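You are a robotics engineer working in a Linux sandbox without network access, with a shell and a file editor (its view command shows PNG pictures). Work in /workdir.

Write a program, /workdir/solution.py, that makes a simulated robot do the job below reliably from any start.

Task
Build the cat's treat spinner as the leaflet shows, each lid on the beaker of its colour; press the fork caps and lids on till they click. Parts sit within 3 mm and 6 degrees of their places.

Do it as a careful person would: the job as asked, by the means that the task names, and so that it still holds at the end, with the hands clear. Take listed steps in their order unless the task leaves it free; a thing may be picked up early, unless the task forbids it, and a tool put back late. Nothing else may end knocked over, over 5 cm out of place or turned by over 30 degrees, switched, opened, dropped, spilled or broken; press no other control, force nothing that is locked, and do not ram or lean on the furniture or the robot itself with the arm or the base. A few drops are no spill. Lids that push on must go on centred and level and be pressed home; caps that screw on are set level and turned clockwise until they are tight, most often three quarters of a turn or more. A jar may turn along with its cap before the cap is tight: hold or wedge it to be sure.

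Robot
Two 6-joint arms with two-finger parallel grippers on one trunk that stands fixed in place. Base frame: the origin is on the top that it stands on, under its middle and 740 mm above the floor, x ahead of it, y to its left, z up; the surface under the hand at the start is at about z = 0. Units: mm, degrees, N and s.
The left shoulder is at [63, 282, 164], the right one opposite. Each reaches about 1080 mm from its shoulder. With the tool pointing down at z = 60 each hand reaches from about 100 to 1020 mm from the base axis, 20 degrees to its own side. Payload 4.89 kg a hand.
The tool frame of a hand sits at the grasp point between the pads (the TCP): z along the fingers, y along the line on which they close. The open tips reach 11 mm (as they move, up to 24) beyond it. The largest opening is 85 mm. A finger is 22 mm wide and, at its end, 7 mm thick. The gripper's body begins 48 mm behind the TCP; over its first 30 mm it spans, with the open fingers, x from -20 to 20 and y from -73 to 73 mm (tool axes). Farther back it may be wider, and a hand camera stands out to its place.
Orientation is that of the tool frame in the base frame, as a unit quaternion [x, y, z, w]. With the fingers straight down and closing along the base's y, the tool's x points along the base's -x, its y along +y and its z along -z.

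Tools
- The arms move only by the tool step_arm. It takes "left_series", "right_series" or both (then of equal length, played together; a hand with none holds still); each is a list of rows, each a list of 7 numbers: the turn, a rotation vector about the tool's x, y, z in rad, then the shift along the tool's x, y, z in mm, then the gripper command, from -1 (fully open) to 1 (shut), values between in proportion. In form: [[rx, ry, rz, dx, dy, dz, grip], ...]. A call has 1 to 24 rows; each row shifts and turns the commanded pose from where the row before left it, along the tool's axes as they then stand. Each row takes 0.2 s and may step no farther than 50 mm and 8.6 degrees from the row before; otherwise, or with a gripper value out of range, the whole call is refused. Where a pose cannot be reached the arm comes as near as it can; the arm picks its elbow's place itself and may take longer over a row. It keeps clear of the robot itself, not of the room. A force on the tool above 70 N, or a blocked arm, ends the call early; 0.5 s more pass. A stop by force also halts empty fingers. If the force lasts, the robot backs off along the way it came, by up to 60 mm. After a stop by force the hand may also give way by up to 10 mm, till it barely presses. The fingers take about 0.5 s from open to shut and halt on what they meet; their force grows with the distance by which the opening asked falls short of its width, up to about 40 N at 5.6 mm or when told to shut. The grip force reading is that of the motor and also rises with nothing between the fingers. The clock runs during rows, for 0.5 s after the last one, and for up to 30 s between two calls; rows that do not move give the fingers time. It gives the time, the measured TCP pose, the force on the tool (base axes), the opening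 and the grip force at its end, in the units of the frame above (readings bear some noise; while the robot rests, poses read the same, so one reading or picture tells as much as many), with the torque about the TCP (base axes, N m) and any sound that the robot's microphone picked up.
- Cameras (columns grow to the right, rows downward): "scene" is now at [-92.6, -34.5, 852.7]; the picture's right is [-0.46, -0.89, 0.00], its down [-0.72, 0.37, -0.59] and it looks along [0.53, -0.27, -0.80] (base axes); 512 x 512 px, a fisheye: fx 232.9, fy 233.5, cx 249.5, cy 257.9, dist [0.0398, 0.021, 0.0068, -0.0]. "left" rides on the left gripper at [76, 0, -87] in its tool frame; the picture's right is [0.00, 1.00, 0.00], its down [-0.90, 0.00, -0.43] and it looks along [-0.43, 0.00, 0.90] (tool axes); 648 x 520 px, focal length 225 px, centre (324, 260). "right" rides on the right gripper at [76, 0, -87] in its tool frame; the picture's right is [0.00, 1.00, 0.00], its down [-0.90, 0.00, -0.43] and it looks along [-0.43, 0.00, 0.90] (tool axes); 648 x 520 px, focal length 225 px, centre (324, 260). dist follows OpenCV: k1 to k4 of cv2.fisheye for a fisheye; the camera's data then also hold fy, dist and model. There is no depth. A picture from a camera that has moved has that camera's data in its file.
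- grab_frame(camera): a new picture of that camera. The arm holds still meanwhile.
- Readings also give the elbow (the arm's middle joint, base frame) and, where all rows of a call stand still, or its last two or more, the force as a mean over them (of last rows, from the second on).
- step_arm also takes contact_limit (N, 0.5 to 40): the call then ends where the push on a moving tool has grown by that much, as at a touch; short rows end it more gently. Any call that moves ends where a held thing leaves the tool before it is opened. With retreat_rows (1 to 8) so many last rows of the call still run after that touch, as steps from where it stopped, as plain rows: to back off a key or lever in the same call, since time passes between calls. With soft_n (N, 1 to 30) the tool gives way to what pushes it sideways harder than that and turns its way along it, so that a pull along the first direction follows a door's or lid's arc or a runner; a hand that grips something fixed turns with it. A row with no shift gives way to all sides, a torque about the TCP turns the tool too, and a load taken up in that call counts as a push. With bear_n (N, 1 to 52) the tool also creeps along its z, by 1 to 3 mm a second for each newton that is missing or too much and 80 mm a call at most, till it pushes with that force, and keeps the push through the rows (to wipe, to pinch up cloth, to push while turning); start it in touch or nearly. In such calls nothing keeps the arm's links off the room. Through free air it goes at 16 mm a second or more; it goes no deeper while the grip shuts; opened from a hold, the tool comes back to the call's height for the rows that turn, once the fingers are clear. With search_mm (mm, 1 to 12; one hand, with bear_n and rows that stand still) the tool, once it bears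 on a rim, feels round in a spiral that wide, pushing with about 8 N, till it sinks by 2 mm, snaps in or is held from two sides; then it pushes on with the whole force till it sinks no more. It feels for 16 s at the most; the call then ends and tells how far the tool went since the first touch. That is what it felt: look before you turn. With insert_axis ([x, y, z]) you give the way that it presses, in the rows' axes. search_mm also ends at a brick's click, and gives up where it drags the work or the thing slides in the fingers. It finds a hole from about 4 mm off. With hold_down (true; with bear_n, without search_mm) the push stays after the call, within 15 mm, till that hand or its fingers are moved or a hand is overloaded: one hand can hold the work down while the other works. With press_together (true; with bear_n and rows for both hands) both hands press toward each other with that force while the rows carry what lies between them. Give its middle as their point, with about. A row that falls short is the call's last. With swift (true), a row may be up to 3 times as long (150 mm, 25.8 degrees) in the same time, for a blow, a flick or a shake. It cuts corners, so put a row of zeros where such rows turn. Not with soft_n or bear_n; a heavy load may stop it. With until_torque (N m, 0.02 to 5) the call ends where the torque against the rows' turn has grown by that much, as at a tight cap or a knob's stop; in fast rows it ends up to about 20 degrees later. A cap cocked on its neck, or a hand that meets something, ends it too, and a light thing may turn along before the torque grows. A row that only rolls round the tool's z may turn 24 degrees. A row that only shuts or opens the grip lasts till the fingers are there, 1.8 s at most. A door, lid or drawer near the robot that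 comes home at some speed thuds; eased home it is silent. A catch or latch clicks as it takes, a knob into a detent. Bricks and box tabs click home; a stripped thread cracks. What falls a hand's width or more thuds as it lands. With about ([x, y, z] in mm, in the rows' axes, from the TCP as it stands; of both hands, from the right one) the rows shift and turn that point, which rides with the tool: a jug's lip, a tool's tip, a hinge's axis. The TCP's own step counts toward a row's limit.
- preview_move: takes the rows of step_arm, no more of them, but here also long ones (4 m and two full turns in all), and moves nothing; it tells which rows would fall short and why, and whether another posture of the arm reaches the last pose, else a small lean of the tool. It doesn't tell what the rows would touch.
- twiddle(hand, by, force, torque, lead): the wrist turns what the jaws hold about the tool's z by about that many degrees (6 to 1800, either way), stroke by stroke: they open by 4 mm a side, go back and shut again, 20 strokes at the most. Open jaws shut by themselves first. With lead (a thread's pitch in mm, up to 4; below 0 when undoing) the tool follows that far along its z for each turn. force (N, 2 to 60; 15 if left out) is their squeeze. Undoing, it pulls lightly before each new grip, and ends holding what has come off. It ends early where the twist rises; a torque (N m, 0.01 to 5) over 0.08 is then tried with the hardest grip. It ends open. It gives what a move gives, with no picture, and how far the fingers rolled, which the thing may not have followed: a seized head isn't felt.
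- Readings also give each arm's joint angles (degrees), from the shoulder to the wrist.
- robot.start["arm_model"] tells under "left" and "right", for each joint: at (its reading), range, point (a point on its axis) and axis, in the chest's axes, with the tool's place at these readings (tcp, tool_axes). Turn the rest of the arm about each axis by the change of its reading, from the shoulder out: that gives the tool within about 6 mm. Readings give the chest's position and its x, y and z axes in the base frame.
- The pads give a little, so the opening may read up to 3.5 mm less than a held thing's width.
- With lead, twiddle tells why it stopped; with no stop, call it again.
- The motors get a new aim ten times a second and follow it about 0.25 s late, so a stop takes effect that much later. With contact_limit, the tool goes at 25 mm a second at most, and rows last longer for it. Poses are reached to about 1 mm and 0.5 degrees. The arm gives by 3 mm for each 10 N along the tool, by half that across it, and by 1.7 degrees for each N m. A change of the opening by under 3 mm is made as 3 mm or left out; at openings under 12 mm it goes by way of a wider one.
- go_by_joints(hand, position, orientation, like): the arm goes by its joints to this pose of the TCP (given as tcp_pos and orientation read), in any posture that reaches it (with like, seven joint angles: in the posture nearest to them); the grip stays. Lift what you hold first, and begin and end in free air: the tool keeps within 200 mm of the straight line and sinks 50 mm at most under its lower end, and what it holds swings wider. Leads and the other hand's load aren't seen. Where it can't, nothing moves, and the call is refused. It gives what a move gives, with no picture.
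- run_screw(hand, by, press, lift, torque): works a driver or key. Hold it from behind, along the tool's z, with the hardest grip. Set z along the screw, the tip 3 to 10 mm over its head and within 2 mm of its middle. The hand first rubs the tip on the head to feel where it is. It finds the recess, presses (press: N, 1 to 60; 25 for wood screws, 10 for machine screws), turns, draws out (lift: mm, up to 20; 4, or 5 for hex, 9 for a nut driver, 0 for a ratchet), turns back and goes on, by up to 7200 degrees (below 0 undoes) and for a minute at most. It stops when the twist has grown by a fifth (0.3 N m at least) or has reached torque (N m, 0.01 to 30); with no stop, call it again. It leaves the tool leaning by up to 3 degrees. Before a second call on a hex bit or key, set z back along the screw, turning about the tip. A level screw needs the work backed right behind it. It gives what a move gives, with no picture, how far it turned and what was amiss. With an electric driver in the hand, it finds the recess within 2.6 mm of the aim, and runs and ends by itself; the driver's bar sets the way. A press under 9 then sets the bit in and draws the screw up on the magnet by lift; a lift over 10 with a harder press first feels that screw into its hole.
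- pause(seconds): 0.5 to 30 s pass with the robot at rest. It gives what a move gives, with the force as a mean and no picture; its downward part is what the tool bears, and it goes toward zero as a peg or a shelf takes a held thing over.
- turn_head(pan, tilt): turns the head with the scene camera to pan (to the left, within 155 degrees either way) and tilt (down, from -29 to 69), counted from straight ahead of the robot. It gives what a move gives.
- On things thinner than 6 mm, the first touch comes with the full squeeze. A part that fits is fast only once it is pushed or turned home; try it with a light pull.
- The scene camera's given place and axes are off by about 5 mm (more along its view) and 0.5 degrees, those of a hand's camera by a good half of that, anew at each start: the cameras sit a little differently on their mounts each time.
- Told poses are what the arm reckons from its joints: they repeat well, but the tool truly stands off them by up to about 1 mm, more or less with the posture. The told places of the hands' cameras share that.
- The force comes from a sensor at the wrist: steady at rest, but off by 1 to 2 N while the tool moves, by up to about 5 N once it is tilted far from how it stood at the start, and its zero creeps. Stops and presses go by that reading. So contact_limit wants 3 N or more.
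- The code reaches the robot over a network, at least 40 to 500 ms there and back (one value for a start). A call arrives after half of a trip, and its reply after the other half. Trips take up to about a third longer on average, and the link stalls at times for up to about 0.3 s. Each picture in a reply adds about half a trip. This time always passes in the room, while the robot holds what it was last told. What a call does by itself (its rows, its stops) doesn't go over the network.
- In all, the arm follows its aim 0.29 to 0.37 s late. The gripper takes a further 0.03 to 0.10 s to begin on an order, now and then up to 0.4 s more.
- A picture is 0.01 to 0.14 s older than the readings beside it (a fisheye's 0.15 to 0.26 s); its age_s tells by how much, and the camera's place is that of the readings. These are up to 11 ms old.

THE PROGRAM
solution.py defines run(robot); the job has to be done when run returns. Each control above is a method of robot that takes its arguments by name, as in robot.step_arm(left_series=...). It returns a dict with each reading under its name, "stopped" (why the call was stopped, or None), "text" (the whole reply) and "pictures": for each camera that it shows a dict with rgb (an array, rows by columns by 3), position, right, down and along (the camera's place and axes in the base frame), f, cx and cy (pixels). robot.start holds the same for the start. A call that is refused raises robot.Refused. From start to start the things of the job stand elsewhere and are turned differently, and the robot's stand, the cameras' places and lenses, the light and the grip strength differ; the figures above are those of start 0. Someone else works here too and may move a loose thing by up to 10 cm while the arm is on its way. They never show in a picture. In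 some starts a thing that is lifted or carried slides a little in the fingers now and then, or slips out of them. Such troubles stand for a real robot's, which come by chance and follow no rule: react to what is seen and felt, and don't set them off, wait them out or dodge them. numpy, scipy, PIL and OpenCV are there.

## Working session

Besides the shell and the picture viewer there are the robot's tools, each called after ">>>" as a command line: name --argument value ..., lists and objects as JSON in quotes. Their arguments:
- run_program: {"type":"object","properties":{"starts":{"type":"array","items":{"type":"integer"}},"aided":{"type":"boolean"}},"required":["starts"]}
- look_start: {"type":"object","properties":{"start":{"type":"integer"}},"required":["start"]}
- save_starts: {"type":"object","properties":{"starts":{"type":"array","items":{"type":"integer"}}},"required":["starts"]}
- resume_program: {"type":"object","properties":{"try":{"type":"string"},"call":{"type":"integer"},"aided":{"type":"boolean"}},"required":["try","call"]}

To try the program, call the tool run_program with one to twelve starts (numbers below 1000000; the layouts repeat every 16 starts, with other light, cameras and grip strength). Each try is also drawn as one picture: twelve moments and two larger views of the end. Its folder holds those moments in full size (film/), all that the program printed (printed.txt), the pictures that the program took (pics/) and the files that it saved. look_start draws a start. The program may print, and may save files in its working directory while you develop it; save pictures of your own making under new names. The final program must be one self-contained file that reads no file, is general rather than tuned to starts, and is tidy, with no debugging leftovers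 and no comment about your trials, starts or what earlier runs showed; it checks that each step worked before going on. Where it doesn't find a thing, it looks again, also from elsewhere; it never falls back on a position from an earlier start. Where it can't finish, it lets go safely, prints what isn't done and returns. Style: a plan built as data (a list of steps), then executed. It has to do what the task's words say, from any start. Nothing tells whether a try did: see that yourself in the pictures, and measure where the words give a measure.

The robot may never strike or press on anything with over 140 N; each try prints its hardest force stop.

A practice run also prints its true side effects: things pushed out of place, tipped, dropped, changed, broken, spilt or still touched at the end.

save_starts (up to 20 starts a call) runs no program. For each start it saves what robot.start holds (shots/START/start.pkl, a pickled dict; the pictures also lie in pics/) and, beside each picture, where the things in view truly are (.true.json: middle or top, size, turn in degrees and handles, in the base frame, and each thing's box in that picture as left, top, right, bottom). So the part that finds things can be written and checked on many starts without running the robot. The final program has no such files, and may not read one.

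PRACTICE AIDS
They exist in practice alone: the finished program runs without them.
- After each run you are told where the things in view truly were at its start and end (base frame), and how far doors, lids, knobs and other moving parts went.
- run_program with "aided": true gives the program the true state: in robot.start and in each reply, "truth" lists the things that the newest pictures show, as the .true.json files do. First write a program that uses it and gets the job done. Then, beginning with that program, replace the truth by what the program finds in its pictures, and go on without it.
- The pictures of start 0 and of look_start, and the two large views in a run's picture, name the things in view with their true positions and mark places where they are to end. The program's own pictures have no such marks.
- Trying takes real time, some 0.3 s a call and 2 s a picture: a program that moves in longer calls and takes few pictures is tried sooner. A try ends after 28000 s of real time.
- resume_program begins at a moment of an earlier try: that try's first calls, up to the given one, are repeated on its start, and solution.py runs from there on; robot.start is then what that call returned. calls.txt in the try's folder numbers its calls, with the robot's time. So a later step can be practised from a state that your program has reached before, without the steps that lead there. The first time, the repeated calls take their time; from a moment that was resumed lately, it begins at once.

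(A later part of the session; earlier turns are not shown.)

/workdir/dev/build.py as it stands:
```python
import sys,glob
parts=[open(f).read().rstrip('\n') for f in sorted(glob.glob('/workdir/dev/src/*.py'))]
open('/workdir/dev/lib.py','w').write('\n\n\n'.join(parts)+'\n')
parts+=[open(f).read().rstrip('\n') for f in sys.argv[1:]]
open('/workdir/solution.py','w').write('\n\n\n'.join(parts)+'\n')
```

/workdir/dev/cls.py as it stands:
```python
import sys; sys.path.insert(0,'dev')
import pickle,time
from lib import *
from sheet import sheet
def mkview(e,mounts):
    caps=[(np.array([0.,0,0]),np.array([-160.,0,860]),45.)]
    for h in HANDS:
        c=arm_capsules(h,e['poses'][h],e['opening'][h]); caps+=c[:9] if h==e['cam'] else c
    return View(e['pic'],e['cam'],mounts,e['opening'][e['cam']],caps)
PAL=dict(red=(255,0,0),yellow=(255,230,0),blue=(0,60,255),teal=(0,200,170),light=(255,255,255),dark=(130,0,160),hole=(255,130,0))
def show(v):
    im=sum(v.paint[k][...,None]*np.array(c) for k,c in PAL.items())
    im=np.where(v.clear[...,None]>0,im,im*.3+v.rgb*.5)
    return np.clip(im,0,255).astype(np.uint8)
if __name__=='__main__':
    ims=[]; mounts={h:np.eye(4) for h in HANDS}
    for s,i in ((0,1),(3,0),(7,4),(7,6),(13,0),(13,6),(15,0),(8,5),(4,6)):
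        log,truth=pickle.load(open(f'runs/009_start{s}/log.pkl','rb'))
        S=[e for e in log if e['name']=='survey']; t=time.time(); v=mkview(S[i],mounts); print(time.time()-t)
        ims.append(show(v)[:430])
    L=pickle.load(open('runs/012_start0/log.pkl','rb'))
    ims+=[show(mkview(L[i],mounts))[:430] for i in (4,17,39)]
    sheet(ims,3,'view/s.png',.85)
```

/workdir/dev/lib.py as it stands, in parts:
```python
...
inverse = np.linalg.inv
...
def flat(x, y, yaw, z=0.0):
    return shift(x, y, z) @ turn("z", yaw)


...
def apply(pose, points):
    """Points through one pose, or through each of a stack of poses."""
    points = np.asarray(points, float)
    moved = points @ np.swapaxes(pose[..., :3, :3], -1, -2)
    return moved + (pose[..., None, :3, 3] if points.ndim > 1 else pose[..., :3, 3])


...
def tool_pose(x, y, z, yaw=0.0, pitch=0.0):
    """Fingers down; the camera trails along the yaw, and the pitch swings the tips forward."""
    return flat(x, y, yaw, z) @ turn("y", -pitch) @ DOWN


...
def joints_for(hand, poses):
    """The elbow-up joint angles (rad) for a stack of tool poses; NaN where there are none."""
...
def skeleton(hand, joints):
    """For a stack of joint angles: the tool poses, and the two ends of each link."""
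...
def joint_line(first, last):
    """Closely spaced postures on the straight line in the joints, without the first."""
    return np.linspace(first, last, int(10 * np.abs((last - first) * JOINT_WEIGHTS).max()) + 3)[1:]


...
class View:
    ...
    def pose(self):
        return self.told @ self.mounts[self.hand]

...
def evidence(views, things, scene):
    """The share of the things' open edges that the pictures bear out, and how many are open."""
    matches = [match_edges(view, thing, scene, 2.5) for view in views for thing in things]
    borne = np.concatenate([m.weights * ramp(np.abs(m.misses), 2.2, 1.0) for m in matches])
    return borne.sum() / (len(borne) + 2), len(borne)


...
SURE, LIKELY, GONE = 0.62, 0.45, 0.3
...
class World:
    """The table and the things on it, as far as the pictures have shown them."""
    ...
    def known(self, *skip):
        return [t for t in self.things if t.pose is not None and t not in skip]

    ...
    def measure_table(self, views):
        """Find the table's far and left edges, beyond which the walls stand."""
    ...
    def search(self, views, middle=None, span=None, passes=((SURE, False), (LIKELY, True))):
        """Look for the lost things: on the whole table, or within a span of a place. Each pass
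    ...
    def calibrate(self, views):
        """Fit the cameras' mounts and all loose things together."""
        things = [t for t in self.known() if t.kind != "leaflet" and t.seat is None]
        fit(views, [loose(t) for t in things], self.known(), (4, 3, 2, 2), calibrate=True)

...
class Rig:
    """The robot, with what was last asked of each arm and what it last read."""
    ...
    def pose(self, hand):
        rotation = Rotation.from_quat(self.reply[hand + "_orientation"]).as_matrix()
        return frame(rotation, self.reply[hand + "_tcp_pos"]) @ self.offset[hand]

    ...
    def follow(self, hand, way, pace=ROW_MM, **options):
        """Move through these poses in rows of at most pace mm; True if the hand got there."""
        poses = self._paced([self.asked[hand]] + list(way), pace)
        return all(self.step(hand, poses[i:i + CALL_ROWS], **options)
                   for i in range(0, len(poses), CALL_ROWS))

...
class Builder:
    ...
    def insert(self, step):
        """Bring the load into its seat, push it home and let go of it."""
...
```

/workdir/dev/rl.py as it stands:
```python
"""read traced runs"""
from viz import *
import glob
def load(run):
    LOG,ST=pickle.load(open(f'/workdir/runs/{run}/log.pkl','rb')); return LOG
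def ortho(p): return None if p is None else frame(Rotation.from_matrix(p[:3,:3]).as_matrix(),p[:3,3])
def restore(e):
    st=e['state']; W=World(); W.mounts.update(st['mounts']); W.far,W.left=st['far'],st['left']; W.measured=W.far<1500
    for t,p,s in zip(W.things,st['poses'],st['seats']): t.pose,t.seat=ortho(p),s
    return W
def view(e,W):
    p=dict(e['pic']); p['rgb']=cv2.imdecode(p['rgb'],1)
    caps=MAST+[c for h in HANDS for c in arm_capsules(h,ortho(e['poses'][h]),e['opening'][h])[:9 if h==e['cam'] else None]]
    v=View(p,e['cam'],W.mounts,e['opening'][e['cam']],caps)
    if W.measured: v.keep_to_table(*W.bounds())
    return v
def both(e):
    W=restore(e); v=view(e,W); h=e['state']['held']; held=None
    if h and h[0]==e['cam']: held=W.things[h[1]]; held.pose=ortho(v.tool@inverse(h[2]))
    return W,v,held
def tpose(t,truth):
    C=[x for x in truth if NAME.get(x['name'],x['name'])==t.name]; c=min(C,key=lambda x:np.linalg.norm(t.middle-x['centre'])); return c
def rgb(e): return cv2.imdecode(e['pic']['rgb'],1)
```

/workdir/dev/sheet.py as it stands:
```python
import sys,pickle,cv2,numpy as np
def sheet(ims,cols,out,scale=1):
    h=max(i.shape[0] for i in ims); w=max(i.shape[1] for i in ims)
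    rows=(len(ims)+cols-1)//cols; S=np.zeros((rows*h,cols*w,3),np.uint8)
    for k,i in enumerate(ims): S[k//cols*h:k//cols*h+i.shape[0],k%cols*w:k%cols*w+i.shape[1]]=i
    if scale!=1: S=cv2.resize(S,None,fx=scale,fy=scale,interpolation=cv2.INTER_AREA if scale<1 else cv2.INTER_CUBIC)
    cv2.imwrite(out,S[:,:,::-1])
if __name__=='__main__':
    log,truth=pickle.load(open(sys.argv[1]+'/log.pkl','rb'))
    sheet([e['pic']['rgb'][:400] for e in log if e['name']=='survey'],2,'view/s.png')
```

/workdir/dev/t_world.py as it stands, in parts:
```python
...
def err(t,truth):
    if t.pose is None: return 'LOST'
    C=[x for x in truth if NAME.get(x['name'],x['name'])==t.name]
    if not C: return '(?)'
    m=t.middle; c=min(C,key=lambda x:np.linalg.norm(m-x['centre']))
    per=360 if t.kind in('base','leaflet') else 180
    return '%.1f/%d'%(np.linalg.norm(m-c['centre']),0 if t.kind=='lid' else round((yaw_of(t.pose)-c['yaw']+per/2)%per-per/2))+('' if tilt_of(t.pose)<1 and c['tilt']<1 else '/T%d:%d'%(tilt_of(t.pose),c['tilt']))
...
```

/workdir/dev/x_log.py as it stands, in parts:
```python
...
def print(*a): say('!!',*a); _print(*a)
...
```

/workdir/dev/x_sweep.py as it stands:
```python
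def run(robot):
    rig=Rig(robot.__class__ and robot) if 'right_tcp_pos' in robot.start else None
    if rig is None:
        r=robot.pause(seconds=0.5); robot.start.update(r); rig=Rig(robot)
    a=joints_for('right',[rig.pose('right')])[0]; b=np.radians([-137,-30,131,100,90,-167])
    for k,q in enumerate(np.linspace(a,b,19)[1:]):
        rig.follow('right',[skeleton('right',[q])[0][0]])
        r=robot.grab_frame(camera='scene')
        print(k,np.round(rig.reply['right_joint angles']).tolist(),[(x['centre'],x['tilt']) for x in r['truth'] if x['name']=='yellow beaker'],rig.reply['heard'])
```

>>> resume_program --try "022_start15" --call 33 --aided true

```text
start 15: the program crashed; ended at 71 s after 2 calls; force stops 0; side effects: none; picture: runs/023_start15/film.png
truly, at the start (base frame, mm): spinner base middle [65.0, -155.0, 14.0], turned 178.0 degrees; treat trough middle [372.0, 310.0, 11.0], turned -149.0 degrees; upright middle [311.0, -171.0, 57.0], turned 63.0 degrees; upright middle [429.0, 95.0, 57.0], turned 177.0 degrees; upright middle [344.0, 177.0, 57.0], turned 158.0 degrees; upright middle [162.0, 207.0, 57.0], turned 75.0 degrees; red beaker middle [337.0, -457.0, 40.0], turned -9.0 degrees; yellow beaker middle [167.0, -318.0, 40.0], turned -19.0 degrees; blue beaker middle [160.0, -663.0, 40.0], turned 110.0 degrees; fork cap middle [36.0, 173.0, 9.0], turned -6.0 degrees; fork cap middle [127.0, 15.0, 9.0], turned -111.0 degrees; fork cap middle [309.0, -111.0, 9.0], turned -79.0 degrees; fork cap middle [344.0, -55.0, 9.0], turned 21.0 degrees; red lid middle [-64.0, -359.0, 8.0], turned 30.0 degrees; yellow lid middle [269.0, -553.0, 8.0], turned 41.0 degrees; blue lid middle [12.0, -668.0, 8.0], turned 114.0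 degrees
truly, at the end (base frame, mm): spinner base middle [65.0, -155.0, 14.0], turned 178.0 degrees; treat trough middle [372.0, 310.0, 11.0], turned -149.0 degrees; upright middle [311.0, -171.0, 57.0], turned 63.0 degrees; upright middle [429.0, 95.0, 57.0], turned 177.0 degrees; upright middle [344.0, 177.0, 57.0], turned 158.0 degrees; upright middle [162.0, 207.0, 57.0], turned 75.0 degrees; red beaker middle [337.0, -457.0, 40.0], turned -9.0 degrees; yellow beaker middle [167.0, -318.0, 40.0], turned -19.0 degrees; blue beaker middle [160.0, -663.0, 40.0], turned 110.0 degrees; fork cap middle [36.0, 173.0, 9.0], turned -6.0 degrees; fork cap middle [127.0, 15.0, 9.0], turned -111.0 degrees; fork cap middle [309.0, -111.0, 9.0], turned -79.0 degrees; fork cap middle [344.0, -55.0, 9.0], turned 21.0 degrees; red lid middle [-64.0, -359.0, 8.0], turned 30.0 degrees; yellow lid middle [269.0, -553.0, 8.0], turned 41.0 degrees; leaflet middle [504.0, -255.0, 133.0], turned -90.0 degrees
Traceback (most recent call last):
  File "solution.py", line 1888, in run
    print(k,np.round(rig.reply['right_joint angles']).tolist(),[(x['centre'],x['tilt']) for x in r['truth'] if x['name']=='yellow beaker'],rig.reply['heard'])
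                                                                                                                                           ~~~~~~~~~^^^^^^^^^
KeyError: 'heard'
```

```bash
cd /workdir && sed -i "s/rig.reply\['heard'\]/rig.reply.get('heard')/" dev/x_sweep.py && python3 dev/build.py dev/x_sweep.py
```

```text
(no output)
```

>>> resume_program --try "022_start15" --call 33 --aided true

```text
start 15: the program ran to its end; ended at 100 s after 36 calls; force stops 0; side effects: ts beaker1 is still touched; picture: runs/024_start15/film.png
truly, at the start (base frame, mm): spinner base middle [65.0, -155.0, 14.0], turned 178.0 degrees; treat trough middle [372.0, 310.0, 11.0], turned -149.0 degrees; upright middle [311.0, -171.0, 57.0], turned 63.0 degrees; upright middle [429.0, 95.0, 57.0], turned 177.0 degrees; upright middle [344.0, 177.0, 57.0], turned 158.0 degrees; upright middle [162.0, 207.0, 57.0], turned 75.0 degrees; red beaker middle [337.0, -457.0, 40.0], turned -9.0 degrees; yellow beaker middle [167.0, -318.0, 40.0], turned -19.0 degrees; blue beaker middle [160.0, -663.0, 40.0], turned 110.0 degrees; fork cap middle [36.0, 173.0, 9.0], turned -6.0 degrees; fork cap middle [127.0, 15.0, 9.0], turned -111.0 degrees; fork cap middle [309.0, -111.0, 9.0], turned -79.0 degrees; fork cap middle [344.0, -55.0, 9.0], turned 21.0 degrees; red lid middle [-64.0, -359.0, 8.0], turned 30.0 degrees; yellow lid middle [269.0, -553.0, 8.0], turned 41.0 degrees; blue lid middle [12.0, -668.0, 8.0], turned 114.0 degrees
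truly, at the end (base frame, mm): spinner base middle [65.0, -155.0, 14.0], turned 178.0 degrees; treat trough middle [372.0, 310.0, 11.0], turned -149.0 degrees; upright middle [311.0, -171.0, 57.0], turned 63.0 degrees; upright middle [429.0, 95.0, 57.0], turned 177.0 degrees; upright middle [344.0, 177.0, 57.0], turned 158.0 degrees; upright middle [162.0, 207.0, 57.0], turned 75.0 degrees; red beaker middle [337.0, -457.0, 40.0], turned -9.0 degrees; yellow beaker middle [176.0, -555.0, 45.0], turned -58.0 degrees; blue beaker middle [160.0, -663.0, 40.0], turned 110.0 degrees; fork cap middle [36.0, 173.0, 9.0], turned -6.0 degrees; fork cap middle [127.0, 15.0, 9.0], turned -111.0 degrees; fork cap middle [309.0, -111.0, 9.0], turned -79.0 degrees; fork cap middle [344.0, -55.0, 9.0], turned 21.0 degrees; red lid middle [-64.0, -359.0, 8.0], turned 30.0 degrees; yellow lid middle [269.0, -553.0, 8.0], turned 41.0 degrees; blue lid middle [12.0, -668.0, 8.0], turned 114.0 degrees
0 [37.0, -9.0, 0.0, 113.0, 104.0, 90.0, -121.0] [([167.0, -318.0, 40.0], 0)] None
1 [26.0, -10.0, 0.0, 114.0, 104.0, 90.0, -124.0] [([167.0, -318.0, 40.0], 0)] None
2 [16.0, -11.0, 0.0, 115.0, 103.0, 90.0, -126.0] [([167.0, -318.0, 40.0], 0)] None
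3 [6.0, -13.0, 0.0, 116.0, 103.0, 90.0, -129.0] [([167.0, -318.0, 40.0], 0)] None
4 [-4.0, -14.0, 0.0, 117.0, 103.0, 90.0, -132.0] [([167.0, -318.0, 40.0], 0)] None
5 [-14.0, -15.0, 0.0, 118.0, 103.0, 90.0, -134.0] [] None
6 [-24.0, -16.0, 0.0, 119.0, 102.0, 90.0, -137.0] [] None
7 [-35.0, -18.0, 0.0, 120.0, 102.0, 90.0, -140.0] [] None
8 [-45.0, -19.0, 0.0, 121.0, 102.0, 90.0, -142.0] [] None
9 [-55.0, -20.0, 0.0, 122.0, 102.0, 90.0, -145.0] [] None
10 [-65.0, -21.0, 0.0, 123.0, 101.0, 90.0, -148.0] [] None
11 [-76.0, -23.0, 0.0, 124.0, 101.0, 90.0, -150.0] [] None
12 [-86.0, -24.0, 0.0, 126.0, 101.0, 90.0, -154.0] [] None
13 [-96.0, -25.0, 0.0, 127.0, 101.0, 90.0, -156.0] [] None
14 [-106.0, -26.0, 0.0, 128.0, 101.0, 90.0, -159.0] [] None
15 [-117.0, -28.0, 0.0, 129.0, 100.0, 90.0, -162.0] [] None
16 [-127.0, -29.0, 0.0, 130.0, 100.0, 90.0, -164.0] [] None
17 [-137.0, -30.0, 0.0, 131.0, 100.0, 90.0, -167.0] [] None
```

```bash
cd /workdir && ls runs/024_start15/pics | head -50 | tr '\n' ' '; python3 - <<'EOF'
import sys; sys.path.insert(0,'dev')
from rl import *
L=load('022_start15')
ims=[rgb(L[i])[:,:,::-1] for i in (11,13,14,17)]
cv2.imwrite('view/a.png',np.vstack([np.hstack(ims[:2]),np.hstack(ims[2:])]))
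EOF
```

```text
045_scene.json 045_scene.png 047_scene.json 047_scene.png 049_scene.json 049_scene.png 051_scene.json 051_scene.png 053_scene.json 053_scene.png 055_scene.json 055_scene.png 057_scene.json 057_scene.png 059_scene.json 059_scene.png 061_scene.json 061_scene.png 063_scene.json 063_scene.png 065_scene.json 065_scene.png 067_scene.json 067_scene.png 069_scene.json 069_scene.png 071_scene.json 071_scene.png 073_scene.json 073_scene.png 075_scene.json 075_scene.png 077_scene.json 077_scene.png 079_scene.json 079_scene.png 
```

View /workdir/view/a.png

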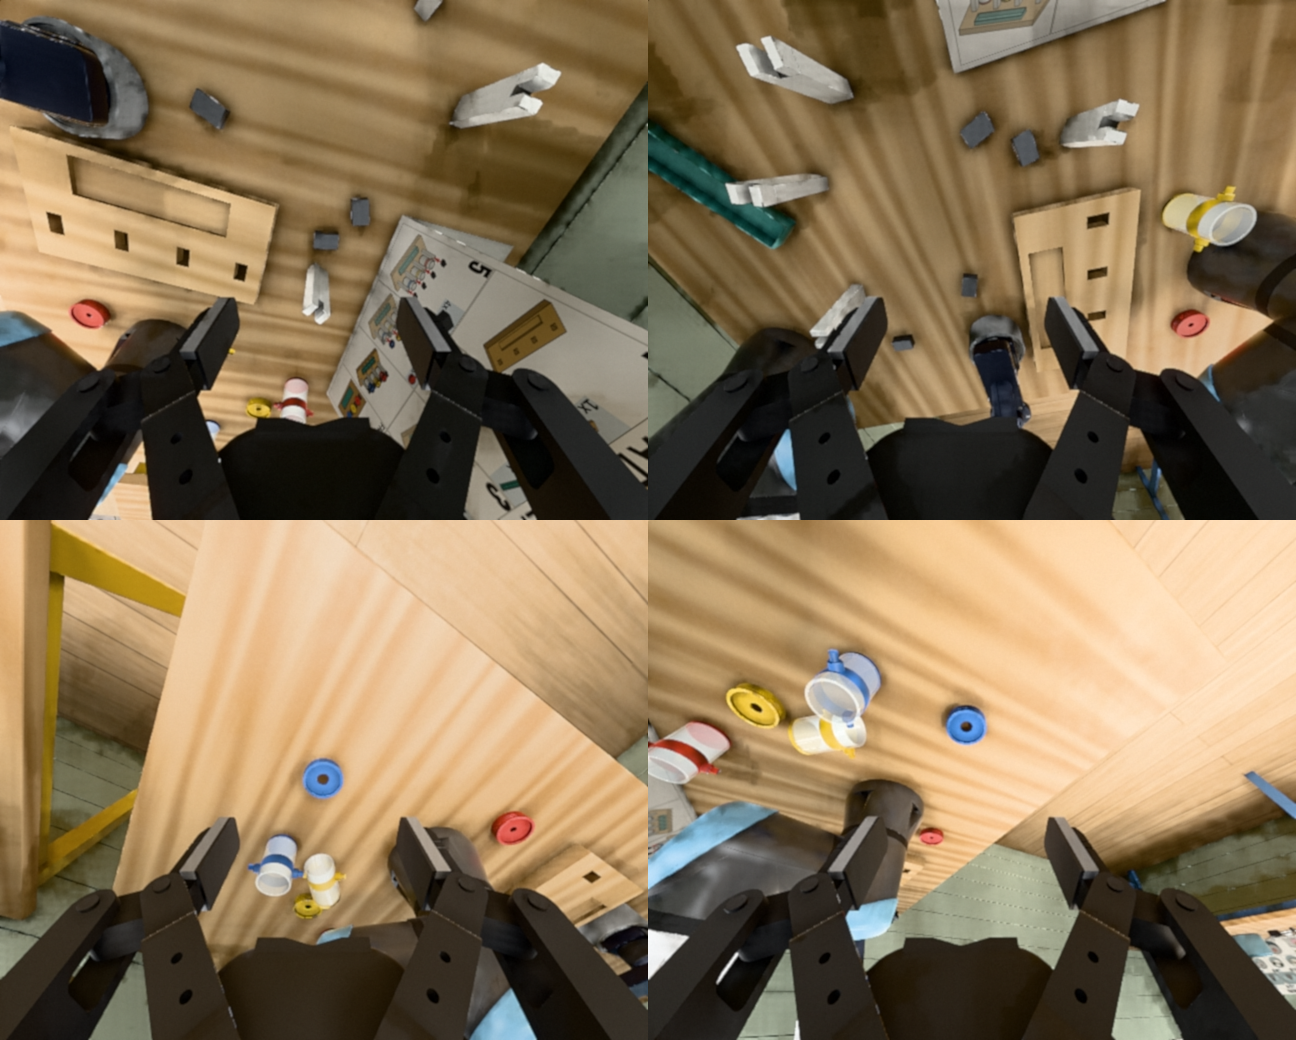

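```bash
cd /workdir && cat > dev/x_sweep.py <<'EOF'
def run(robot):
    rig=Rig(robot)
    def goj(hand,b):
        a=joints_for(hand,[rig.pose(hand)])[0]
        rig.follow(hand,list(skeleton(hand,joint_line(a,b))[0]))
    goj('right',np.radians([-5,-15,105,90,90,0]))
    for p in (tool_pose(290,40,270,-90,0),tool_pose(290,-10,230,-110,30)):
        goj('left',joints_for('left',[p])[0])
    last=None
    for pan in range(-12,-62,-3):
        goj('right',np.radians([pan,-15,105,90,90,0]))
        r=robot.grab_frame(camera='left')
        print(np.round(rig.reply['right_joint angles'][:2],1).tolist(),[(x['centre'],x['tilt']) for x in r['truth'] if x['name']=='yellow beaker'],rig.reply['stopped'])
EOF
python3 dev/build.py dev/x_sweep.py
```

```text
(no output)
```

>>> resume_program --try "022_start15" --call 33 --aided true

```text
start 15: the program ran to its end; ended at 104 s after 37 calls; force stops 0; side effects: ts beaker1 is still touched; picture: runs/025_start15/film.png
truly, at the start (base frame, mm): spinner base middle [65.0, -155.0, 14.0], turned 178.0 degrees; treat trough middle [372.0, 310.0, 11.0], turned -149.0 degrees; upright middle [311.0, -171.0, 57.0], turned 63.0 degrees; upright middle [429.0, 95.0, 57.0], turned 177.0 degrees; upright middle [344.0, 177.0, 57.0], turned 158.0 degrees; upright middle [162.0, 207.0, 57.0], turned 75.0 degrees; red beaker middle [337.0, -457.0, 40.0], turned -9.0 degrees; yellow beaker middle [167.0, -318.0, 40.0], turned -19.0 degrees; blue beaker middle [160.0, -663.0, 40.0], turned 110.0 degrees; fork cap middle [36.0, 173.0, 9.0], turned -6.0 degrees; fork cap middle [127.0, 15.0, 9.0], turned -111.0 degrees; fork cap middle [309.0, -111.0, 9.0], turned -79.0 degrees; fork cap middle [344.0,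 -55.0, 9.0], turned 21.0 degrees; red lid middle [-64.0, -359.0, 8.0], turned 30.0 degrees; yellow lid middle [269.0, -553.0, 8.0], turned 41.0 degrees; blue lid middle [12.0, -668.0, 8.0], turned 114.0 degrees
truly, at the end (base frame, mm): spinner base middle [65.0, -155.0, 14.0], turned 178.0 degrees; treat trough middle [372.0, 310.0, 11.0], turned -149.0 degrees; upright middle [311.0, -171.0, 57.0], turned 63.0 degrees; upright middle [429.0, 95.0, 57.0], turned 177.0 degrees; upright middle [344.0, 177.0, 57.0], turned 158.0 degrees; upright middle [162.0, 207.0, 57.0], turned 75.0 degrees; red beaker middle [337.0, -457.0, 40.0], turned -9.0 degrees; yellow beaker middle [206.0, -389.0, 40.0], turned -50.0 degrees; blue beaker middle [160.0, -663.0, 40.0], turned 110.0 degrees; fork cap middle [36.0, 173.0, 9.0], turned -6.0 degrees; fork cap middle [127.0, 15.0, 9.0], turned -111.0 degrees; fork cap middle [309.0, -111.0, 9.0], turned -79.0 degrees; fork cap middle [344.0, -55.0, 9.0], turned 21.0 degrees; red lid middle [-64.0, -359.0, 8.0], turned 30.0 degrees; yellow lid middle [269.0, -553.0, 8.0], turned 41.0 degrees; blue lid middle [12.0, -668.0, 8.0], turned 114.0 degrees
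[-12.3, -15.1] [([167.0, -318.0, 40.0], 0)] None
[-15.3, -15.1] [([167.0, -318.0, 40.0], 0)] None
[-18.2, -15.0] [([167.0, -318.0, 40.0], 0)] None
[-21.1, -15.0] [([167.0, -318.0, 40.0], 0)] None
[-24.1, -14.9] [([167.0, -318.0, 40.0], 0)] None
[-27.0, -15.0] [([167.0, -318.0, 40.0], 0)] None
[-30.1, -15.0] [([171.0, -322.0, 40.0], 0)] None
[-33.0, -15.1] [([176.0, -327.0, 40.0], 0)] None
[-35.8, -15.2] [([180.0, -333.0, 40.0], 0)] None
[-38.9, -15.2] [([185.0, -340.0, 40.0], 0)] None
[-41.9, -14.7] [([188.0, -346.0, 40.0], 1)] None
[-44.9, -14.8] [([192.0, -352.0, 40.0], 0)] None
[-47.8, -15.0] [([196.0, -359.0, 40.0], 0)] None
[-51.1, -14.9] [([199.0, -367.0, 40.0], 0)] None
[-53.9, -14.9] [([201.0, -374.0, 40.0], 0)] None
[-56.8, -14.9] [([204.0, -381.0, 40.0], 0)] None
[-60.0, -15.0] [([206.0, -389.0, 40.0], 0)] None
```

```bash
cd /workdir && ls runs/025_start15/pics | grep png | tr '\n' ' '; python3 - <<'EOF'
import cv2,numpy as np,glob
F=sorted(glob.glob('runs/025_start15/pics/*_left.png'))
ims=[cv2.resize(cv2.imread(F[i])[40:330,150:500],None,fx=1.8,fy=1.8) for i in (0,5,10,16)]
cv2.imwrite('view/a.png',np.vstack([np.hstack(ims[:2]),np.hstack(ims[2:])]))
EOF
```

```text
050_left.png 052_left.png 054_left.png 056_left.png 059_left.png 061_left.png 063_left.png 065_left.png 068_left.png 070_left.png 072_left.png 074_left.png 077_left.png 079_left.png 081_left.png 083_left.png 086_left.png 
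```

View /workdir/view/a.png

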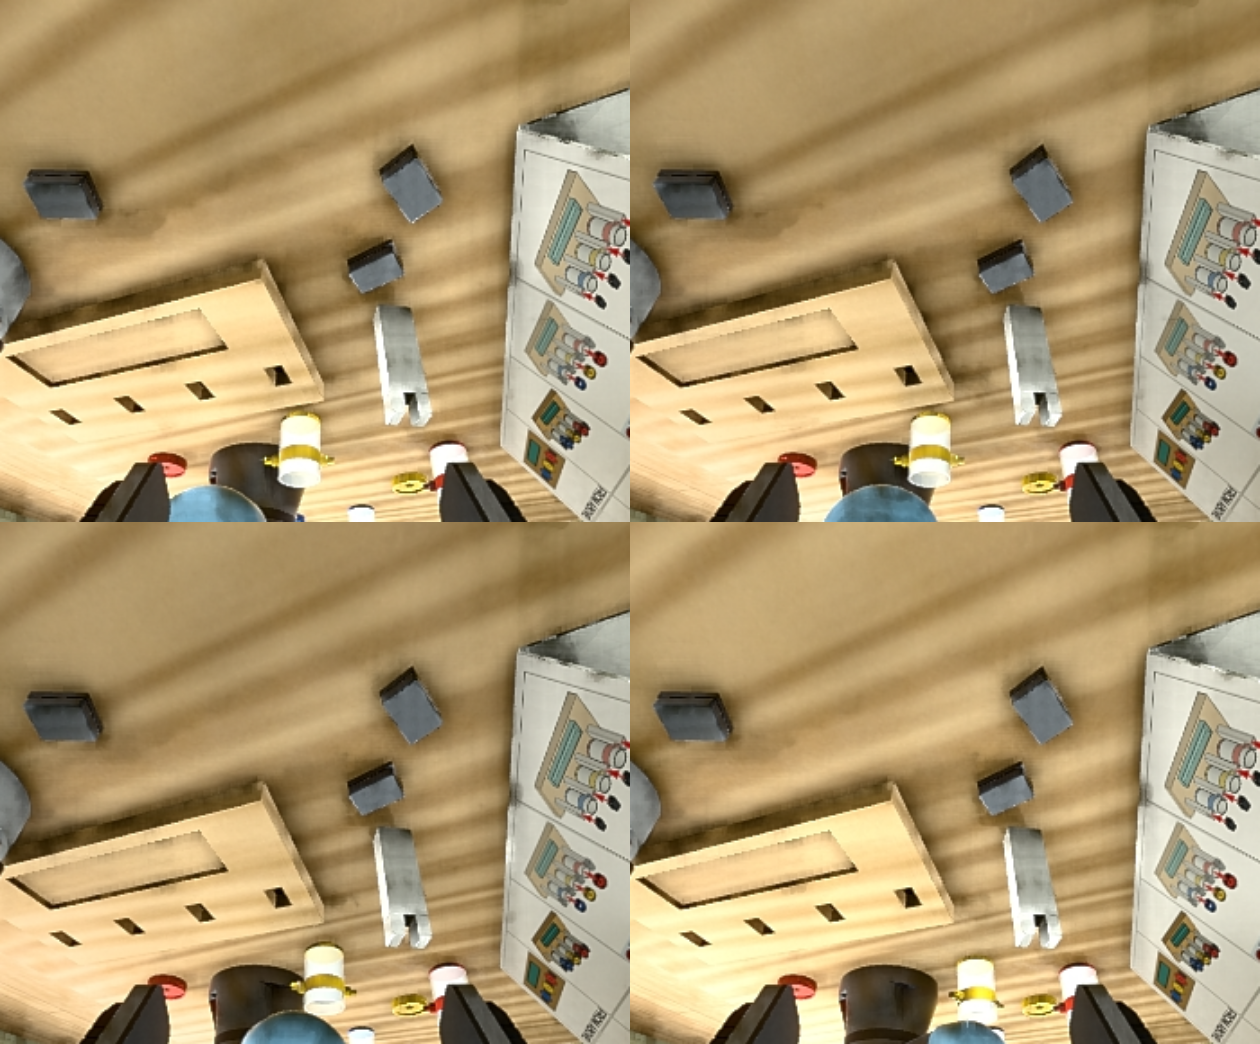

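```bash
cd /workdir && cat > dev/x_sweep.py <<'EOF'
def run(robot):
    rig=Rig(robot)
    def goj(hand,b):
        a=joints_for(hand,[rig.pose(hand)])[0]
        rig.follow(hand,list(skeleton(hand,joint_line(a,b))[0]))
    def where():
        r=robot.grab_frame(camera='left')
        T=[x for x in r['truth'] if x['name']=='yellow beaker']
        return (np.array(T[0]['centre']),T[0]['tilt']) if T else (None,None)
    goj('right',np.radians([-5,-15,105,90,90,0]))
    for p in (tool_pose(290,40,270,-90,0),tool_pose(290,-10,230,-110,30)):
        goj('left',joints_for('left',[p])[0])
    for lift in (-30,-45,0,15,-55):
        p0,_=where()
        th=np.degrees(np.arctan2(p0[1]+420,p0[0]-60))
        elbow=(90 if lift<0 else 60)-lift
        j=np.array(rig.reply['right_joint angles'])[[0,1,3,4,5,6]]; j[0]=th-90+40
        goj('right',np.radians(j))
        for d in np.arange(26,-5,-3.):
            goj('right',np.radians([th-90+d,lift,elbow,lift+elbow,90,0]))
            p,t=where()
            if p is None: print('hidden'); return
            if np.linalg.norm(p-p0)>2.5: break
        pan,l=rig.reply['right_joint angles'][:2]; loc=apply(inverse(flat(60,-420,pan)),p)
        print(l,d,pan,p,t,'ahead,lateral',loc.round(1))
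EOF
python3 dev/build.py dev/x_sweep.py
```

```text
(no output)
```

>>> resume_program --try "022_start15" --call 33 --aided true

```text
start 15: the program ran to its end; ended at 148 s after 83 calls; force stops 0; side effects: none; picture: runs/026_start15/film.png
truly, at the start (base frame, mm): spinner base middle [65.0, -155.0, 14.0], turned 178.0 degrees; treat trough middle [372.0, 310.0, 11.0], turned -149.0 degrees; upright middle [311.0, -171.0, 57.0], turned 63.0 degrees; upright middle [429.0, 95.0, 57.0], turned 177.0 degrees; upright middle [344.0, 177.0, 57.0], turned 158.0 degrees; upright middle [162.0, 207.0, 57.0], turned 75.0 degrees; red beaker middle [337.0, -457.0, 40.0], turned -9.0 degrees; yellow beaker middle [167.0, -318.0, 40.0], turned -19.0 degrees; blue beaker middle [160.0, -663.0, 40.0], turned 110.0 degrees; fork cap middle [36.0, 173.0, 9.0], turned -6.0 degrees; fork cap middle [127.0, 15.0, 9.0], turned -111.0 degrees; fork cap middle [309.0, -111.0, 9.0], turned -79.0 degrees; fork cap middle [344.0, -55.0, 9.0], turned 21.0 degrees; red lid middle [-64.0, -359.0, 8.0], turned 30.0 degrees; yellow lid middle [269.0, -553.0, 8.0], turned 41.0 degrees; blue lid middle [12.0, -668.0, 8.0], turned 114.0 degrees
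truly, at the end (base frame, mm): spinner base middle [65.0, -155.0, 14.0], turned 178.0 degrees; treat trough middle [372.0, 310.0, 11.0], turned -149.0 degrees; upright middle [311.0, -171.0, 57.0], turned 63.0 degrees; upright middle [429.0, 95.0, 57.0], turned 177.0 degrees; upright middle [344.0, 177.0, 57.0], turned 158.0 degrees; upright middle [162.0, 207.0, 57.0], turned 75.0 degrees; red beaker middle [337.0, -457.0, 40.0], turned -9.0 degrees; yellow beaker middle [176.0, -327.0, 40.0], turned -24.0 degrees; blue beaker middle [160.0, -663.0, 40.0], turned 110.0 degrees; fork cap middle [36.0, 173.0, 9.0], turned -6.0 degrees; fork cap middle [127.0, 15.0, 9.0], turned -111.0 degrees; fork cap middle [309.0, -111.0, 9.0], turned -79.0 degrees; fork cap middle [344.0, -55.0, 9.0], turned 21.0 degrees; red lid middle [-64.0, -359.0, 8.0], turned 30.0 degrees; yellow lid middle [269.0, -553.0, 8.0], turned 41.0 degrees; blue lid middle [12.0, -668.0, 8.0], turned 114.0 degrees
-29.8 14.0 -32.3 [ 170. -322.   40.] 0 ahead,lateral [ 40.6 141.6  40. ]
-45.2 -4.0 -52.4 [ 170. -322.   40.] 0 ahead,lateral [-10.5 146.9  40. ]
0.1 17.0 -31.3 [ 173. -325.   40.] 0 ahead,lateral [ 47.2 139.9  40. ]
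15.0 17.0 -33.0 [ 176. -327.   40.] 0 ahead,lateral [ 46.6 141.2  40. ]
-54.9 -4.0 -39.4 [ 176. -327.   40.] 0 ahead,lateral [ 30.6 145.5  40. ]
```

```bash
cd /workdir
cat dev/t_world.py; sed -n 1,40p dev/viz.py; cat dev/build.py; grep -n "\.paint\[\|\.tones\|\.rgb" dev/src/*.py
```

```text
from viz import *
def err(t,truth):
    if t.pose is None: return 'LOST'
    C=[x for x in truth if NAME.get(x['name'],x['name'])==t.name]
    if not C: return '(?)'
    m=t.middle; c=min(C,key=lambda x:np.linalg.norm(m-x['centre']))
    per=360 if t.kind in('base','leaflet') else 180
    return '%.1f/%d'%(np.linalg.norm(m-c['centre']),0 if t.kind=='lid' else round((yaw_of(t.pose)-c['yaw']+per/2)%per-per/2))+('' if tilt_of(t.pose)<1 and c['tilt']<1 else '/T%d:%d'%(tilt_of(t.pose),c['tilt']))
if __name__=='__main__':
  for s in map(int,sys.argv[1:]):
    log,truth=pickle.load(open(f'runs/009_start{s}/log.pkl','rb'))
    W=World(); V=[mkview(e,W.mounts) for e in log if e['cam']!='scene']; V=V[:7]+V[-8:-1]
    t0=time.time(); W.measure_table(V); W.search(V); W.calibrate(V)
    print(s,W.far,W.left,'%.0fs'%(time.time()-t0),' '.join('%s:%s(%.2f)'%(t.name[0]+t.kind[:2],err(t,truth),evidence(V,[t],W.known())[0] if t.pose is not None else 0) for t in W.things),flush=True)
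import sys; sys.path.insert(0,'dev')
import pickle,time
from lib import *
from sheet import sheet
from cls import mkview,show
np.set_printoptions(suppress=True,precision=2,linewidth=200)
def overlay(v,things,scene,k=2,box=None,reach=2.5):
    im=cv2.resize(np.clip((v.rgb/255.)**.8*255,0,255).astype(np.uint8),None,fx=k,fy=k,interpolation=cv2.INTER_CUBIC)
    for t in things:
        m=match_edges(v,t,scene,reach)
        for p,mi,w in zip(v.project(m.points),m.misses,m.weights):
            c=(0,255,0) if w>.4 and abs(mi)<.7 else (0,200,255) if w>.4 and abs(mi)<1.5 else (255,0,255)
            q=(p+.5)*k-.5; cv2.circle(im,(int(q[0]*8),int(q[1]*8)),8,c,-1,cv2.LINE_AA,3)
    return im if box is None else im[box[1]*k:box[3]*k,box[0]*k:box[2]*k]
def around(v,t,scene,r=60,size=400):
    u=v.project(t.middle[None])[0]; x=int(np.clip(u[0]-r,0,648-2*r)); y=int(np.clip(u[1]-r,0,520-2*r))
    return cv2.resize(overlay(v,[t],scene,4,(x,y,x+2*r,y+2*r)),(size,size),interpolation=cv2.INTER_AREA)
NAME={'spinner base':'base','treat trough':'trough','fork cap':'cap'}
def from_truth(truth):
    things=make_things()
    for t in truth:
        n=NAME.get(t['name'],t['name'])
        if t['tilt']>3: continue
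        c=[x for x in things if x.name==n and x.pose is None]
        if c: c[0].pose=flat(*t['centre'][:2],t['yaw'],t['foot_top_z'][0])
    return [t for t in things if t.pose is not None]
import sys,glob
parts=[open(f).read().rstrip('\n') for f in sorted(glob.glob('/workdir/dev/src/*.py'))]
open('/workdir/dev/lib.py','w').write('\n\n\n'.join(parts)+'\n')
parts+=[open(f).read().rstrip('\n') for f in sys.argv[1:]]
open('/workdir/solution.py','w').write('\n\n\n'.join(parts)+'\n')
dev/src/40_view.py:55:        self.hand, self.mounts, self.rgb = hand, mounts, picture["rgb"]
dev/src/40_view.py:58:        self.paint = paint_maps(self.rgb, self.clear > 0)
dev/src/40_view.py:59:        self.tones = cv2.GaussianBlur(self.rgb.astype(np.float32), (0, 0), 0.6)
dev/src/40_view.py:74:        height, width = self.rgb.shape[:2]
dev/src/42_fit.py:63:        paint[paints == name] = sample(view.paint[name], lines[paints == name])
dev/src/42_fit.py:65:    colours = sample(view.tones, lines)[:, EDGE_SPAN - 1:1 - EDGE_SPAN]
dev/src/42_fit.py:138:        tones = np.log(sample(view.tones, pixels) + 8)
dev/src/44_find.py:27:                sums[paint] += cv2.remap(np.minimum(view.paint[paint], clear), pixels, None, cv2.INTER_LINEAR)
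dev/src/46_world.py:70:            wood = sum(s * (1 - sample(v.paint["bare"], p)) for v, p, s in zip(views, pixels, seen))
```

```bash
cd /workdir && cat > dev/t_surv.py <<'EOF'
"""replay the survey of traced runs offline"""
from rl import *
from t_world import err
import resource
for run in sys.argv[1:]:
    L=[e for e in load(run) if e['name']=='survey']; T=list({(x['name'],*x['centre']):x for e in L for x in e['truth'] or []}.values())
    W=World(); t0=time.time(); V=[view(e,W) for e in L[:8]]; W.measure_table(V); W.search(V,passes=[(SURE,False)]); t1=time.time()
    V+=[view(e,W) for e in L[8:14]]; W.calibrate(V); W.search(V); W.calibrate(V)
    print(run,'%.0f+%.0fs'%(t1-t0,time.time()-t1),'MB',resource.getrusage(0).ru_maxrss>>10,' '.join('%s:%s(%.2f)'%(t.name[0]+t.kind[:2],err(t,T),evidence(V,[t],W.known())[0] if t.pose is not None else 0) for t in W.things),flush=True)
EOF
python3 dev/build.py; python3 -c "
import resource,numpy,cv2; from scipy.spatial.transform import Rotation; print(resource.getrusage(0).ru_maxrss>>10, cv2.getNumThreads())"; for s in 4 15; do timeout 250 python3 dev/t_surv.py 022_start$s & done; wait
```

```text
76 2
022_start4 9+7s MB 657 bba:0.9/0(0.96) lle:3.1/0(0.71) ttr:0.3/-1(0.87) rli:0.7/0(0.92) yli:0.4/0(0.88) bli:0.6/0(0.85) rbe:0.9/-1(0.74) ybe:0.5/0(0.62) bbe:0.6/1(0.62) uup:0.6/1(0.81) uup:1.1/0(0.74) uup:1.6/0(0.74) uup:1.4/-1(0.68) cca:1.0/0(0.91) cca:1.1/-1(0.78) cca:1.1/0(0.78) cca:0.9/0(0.66)
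022_start15 8+17s MB 657 bba:1.3/-1(0.91) lle:(?)(0.57) ttr:1.9/0(0.84) rli:2.2/0(0.84) yli:2.3/0(0.72) bli:9.4/0/T11:0(0.63) rbe:2.8/0(0.71) ybe:2.2/0(0.63) bbe:3.4/-1(0.54) uup:0.8/0(0.87) uup:0.9/1(0.79) uup:0.9/-1(0.77) uup:0.8/-1(0.66) cca:0.6/0(0.92) cca:1.0/0(0.90) cca:1.3/0(0.90) cca:0.7/0(0.89)
```

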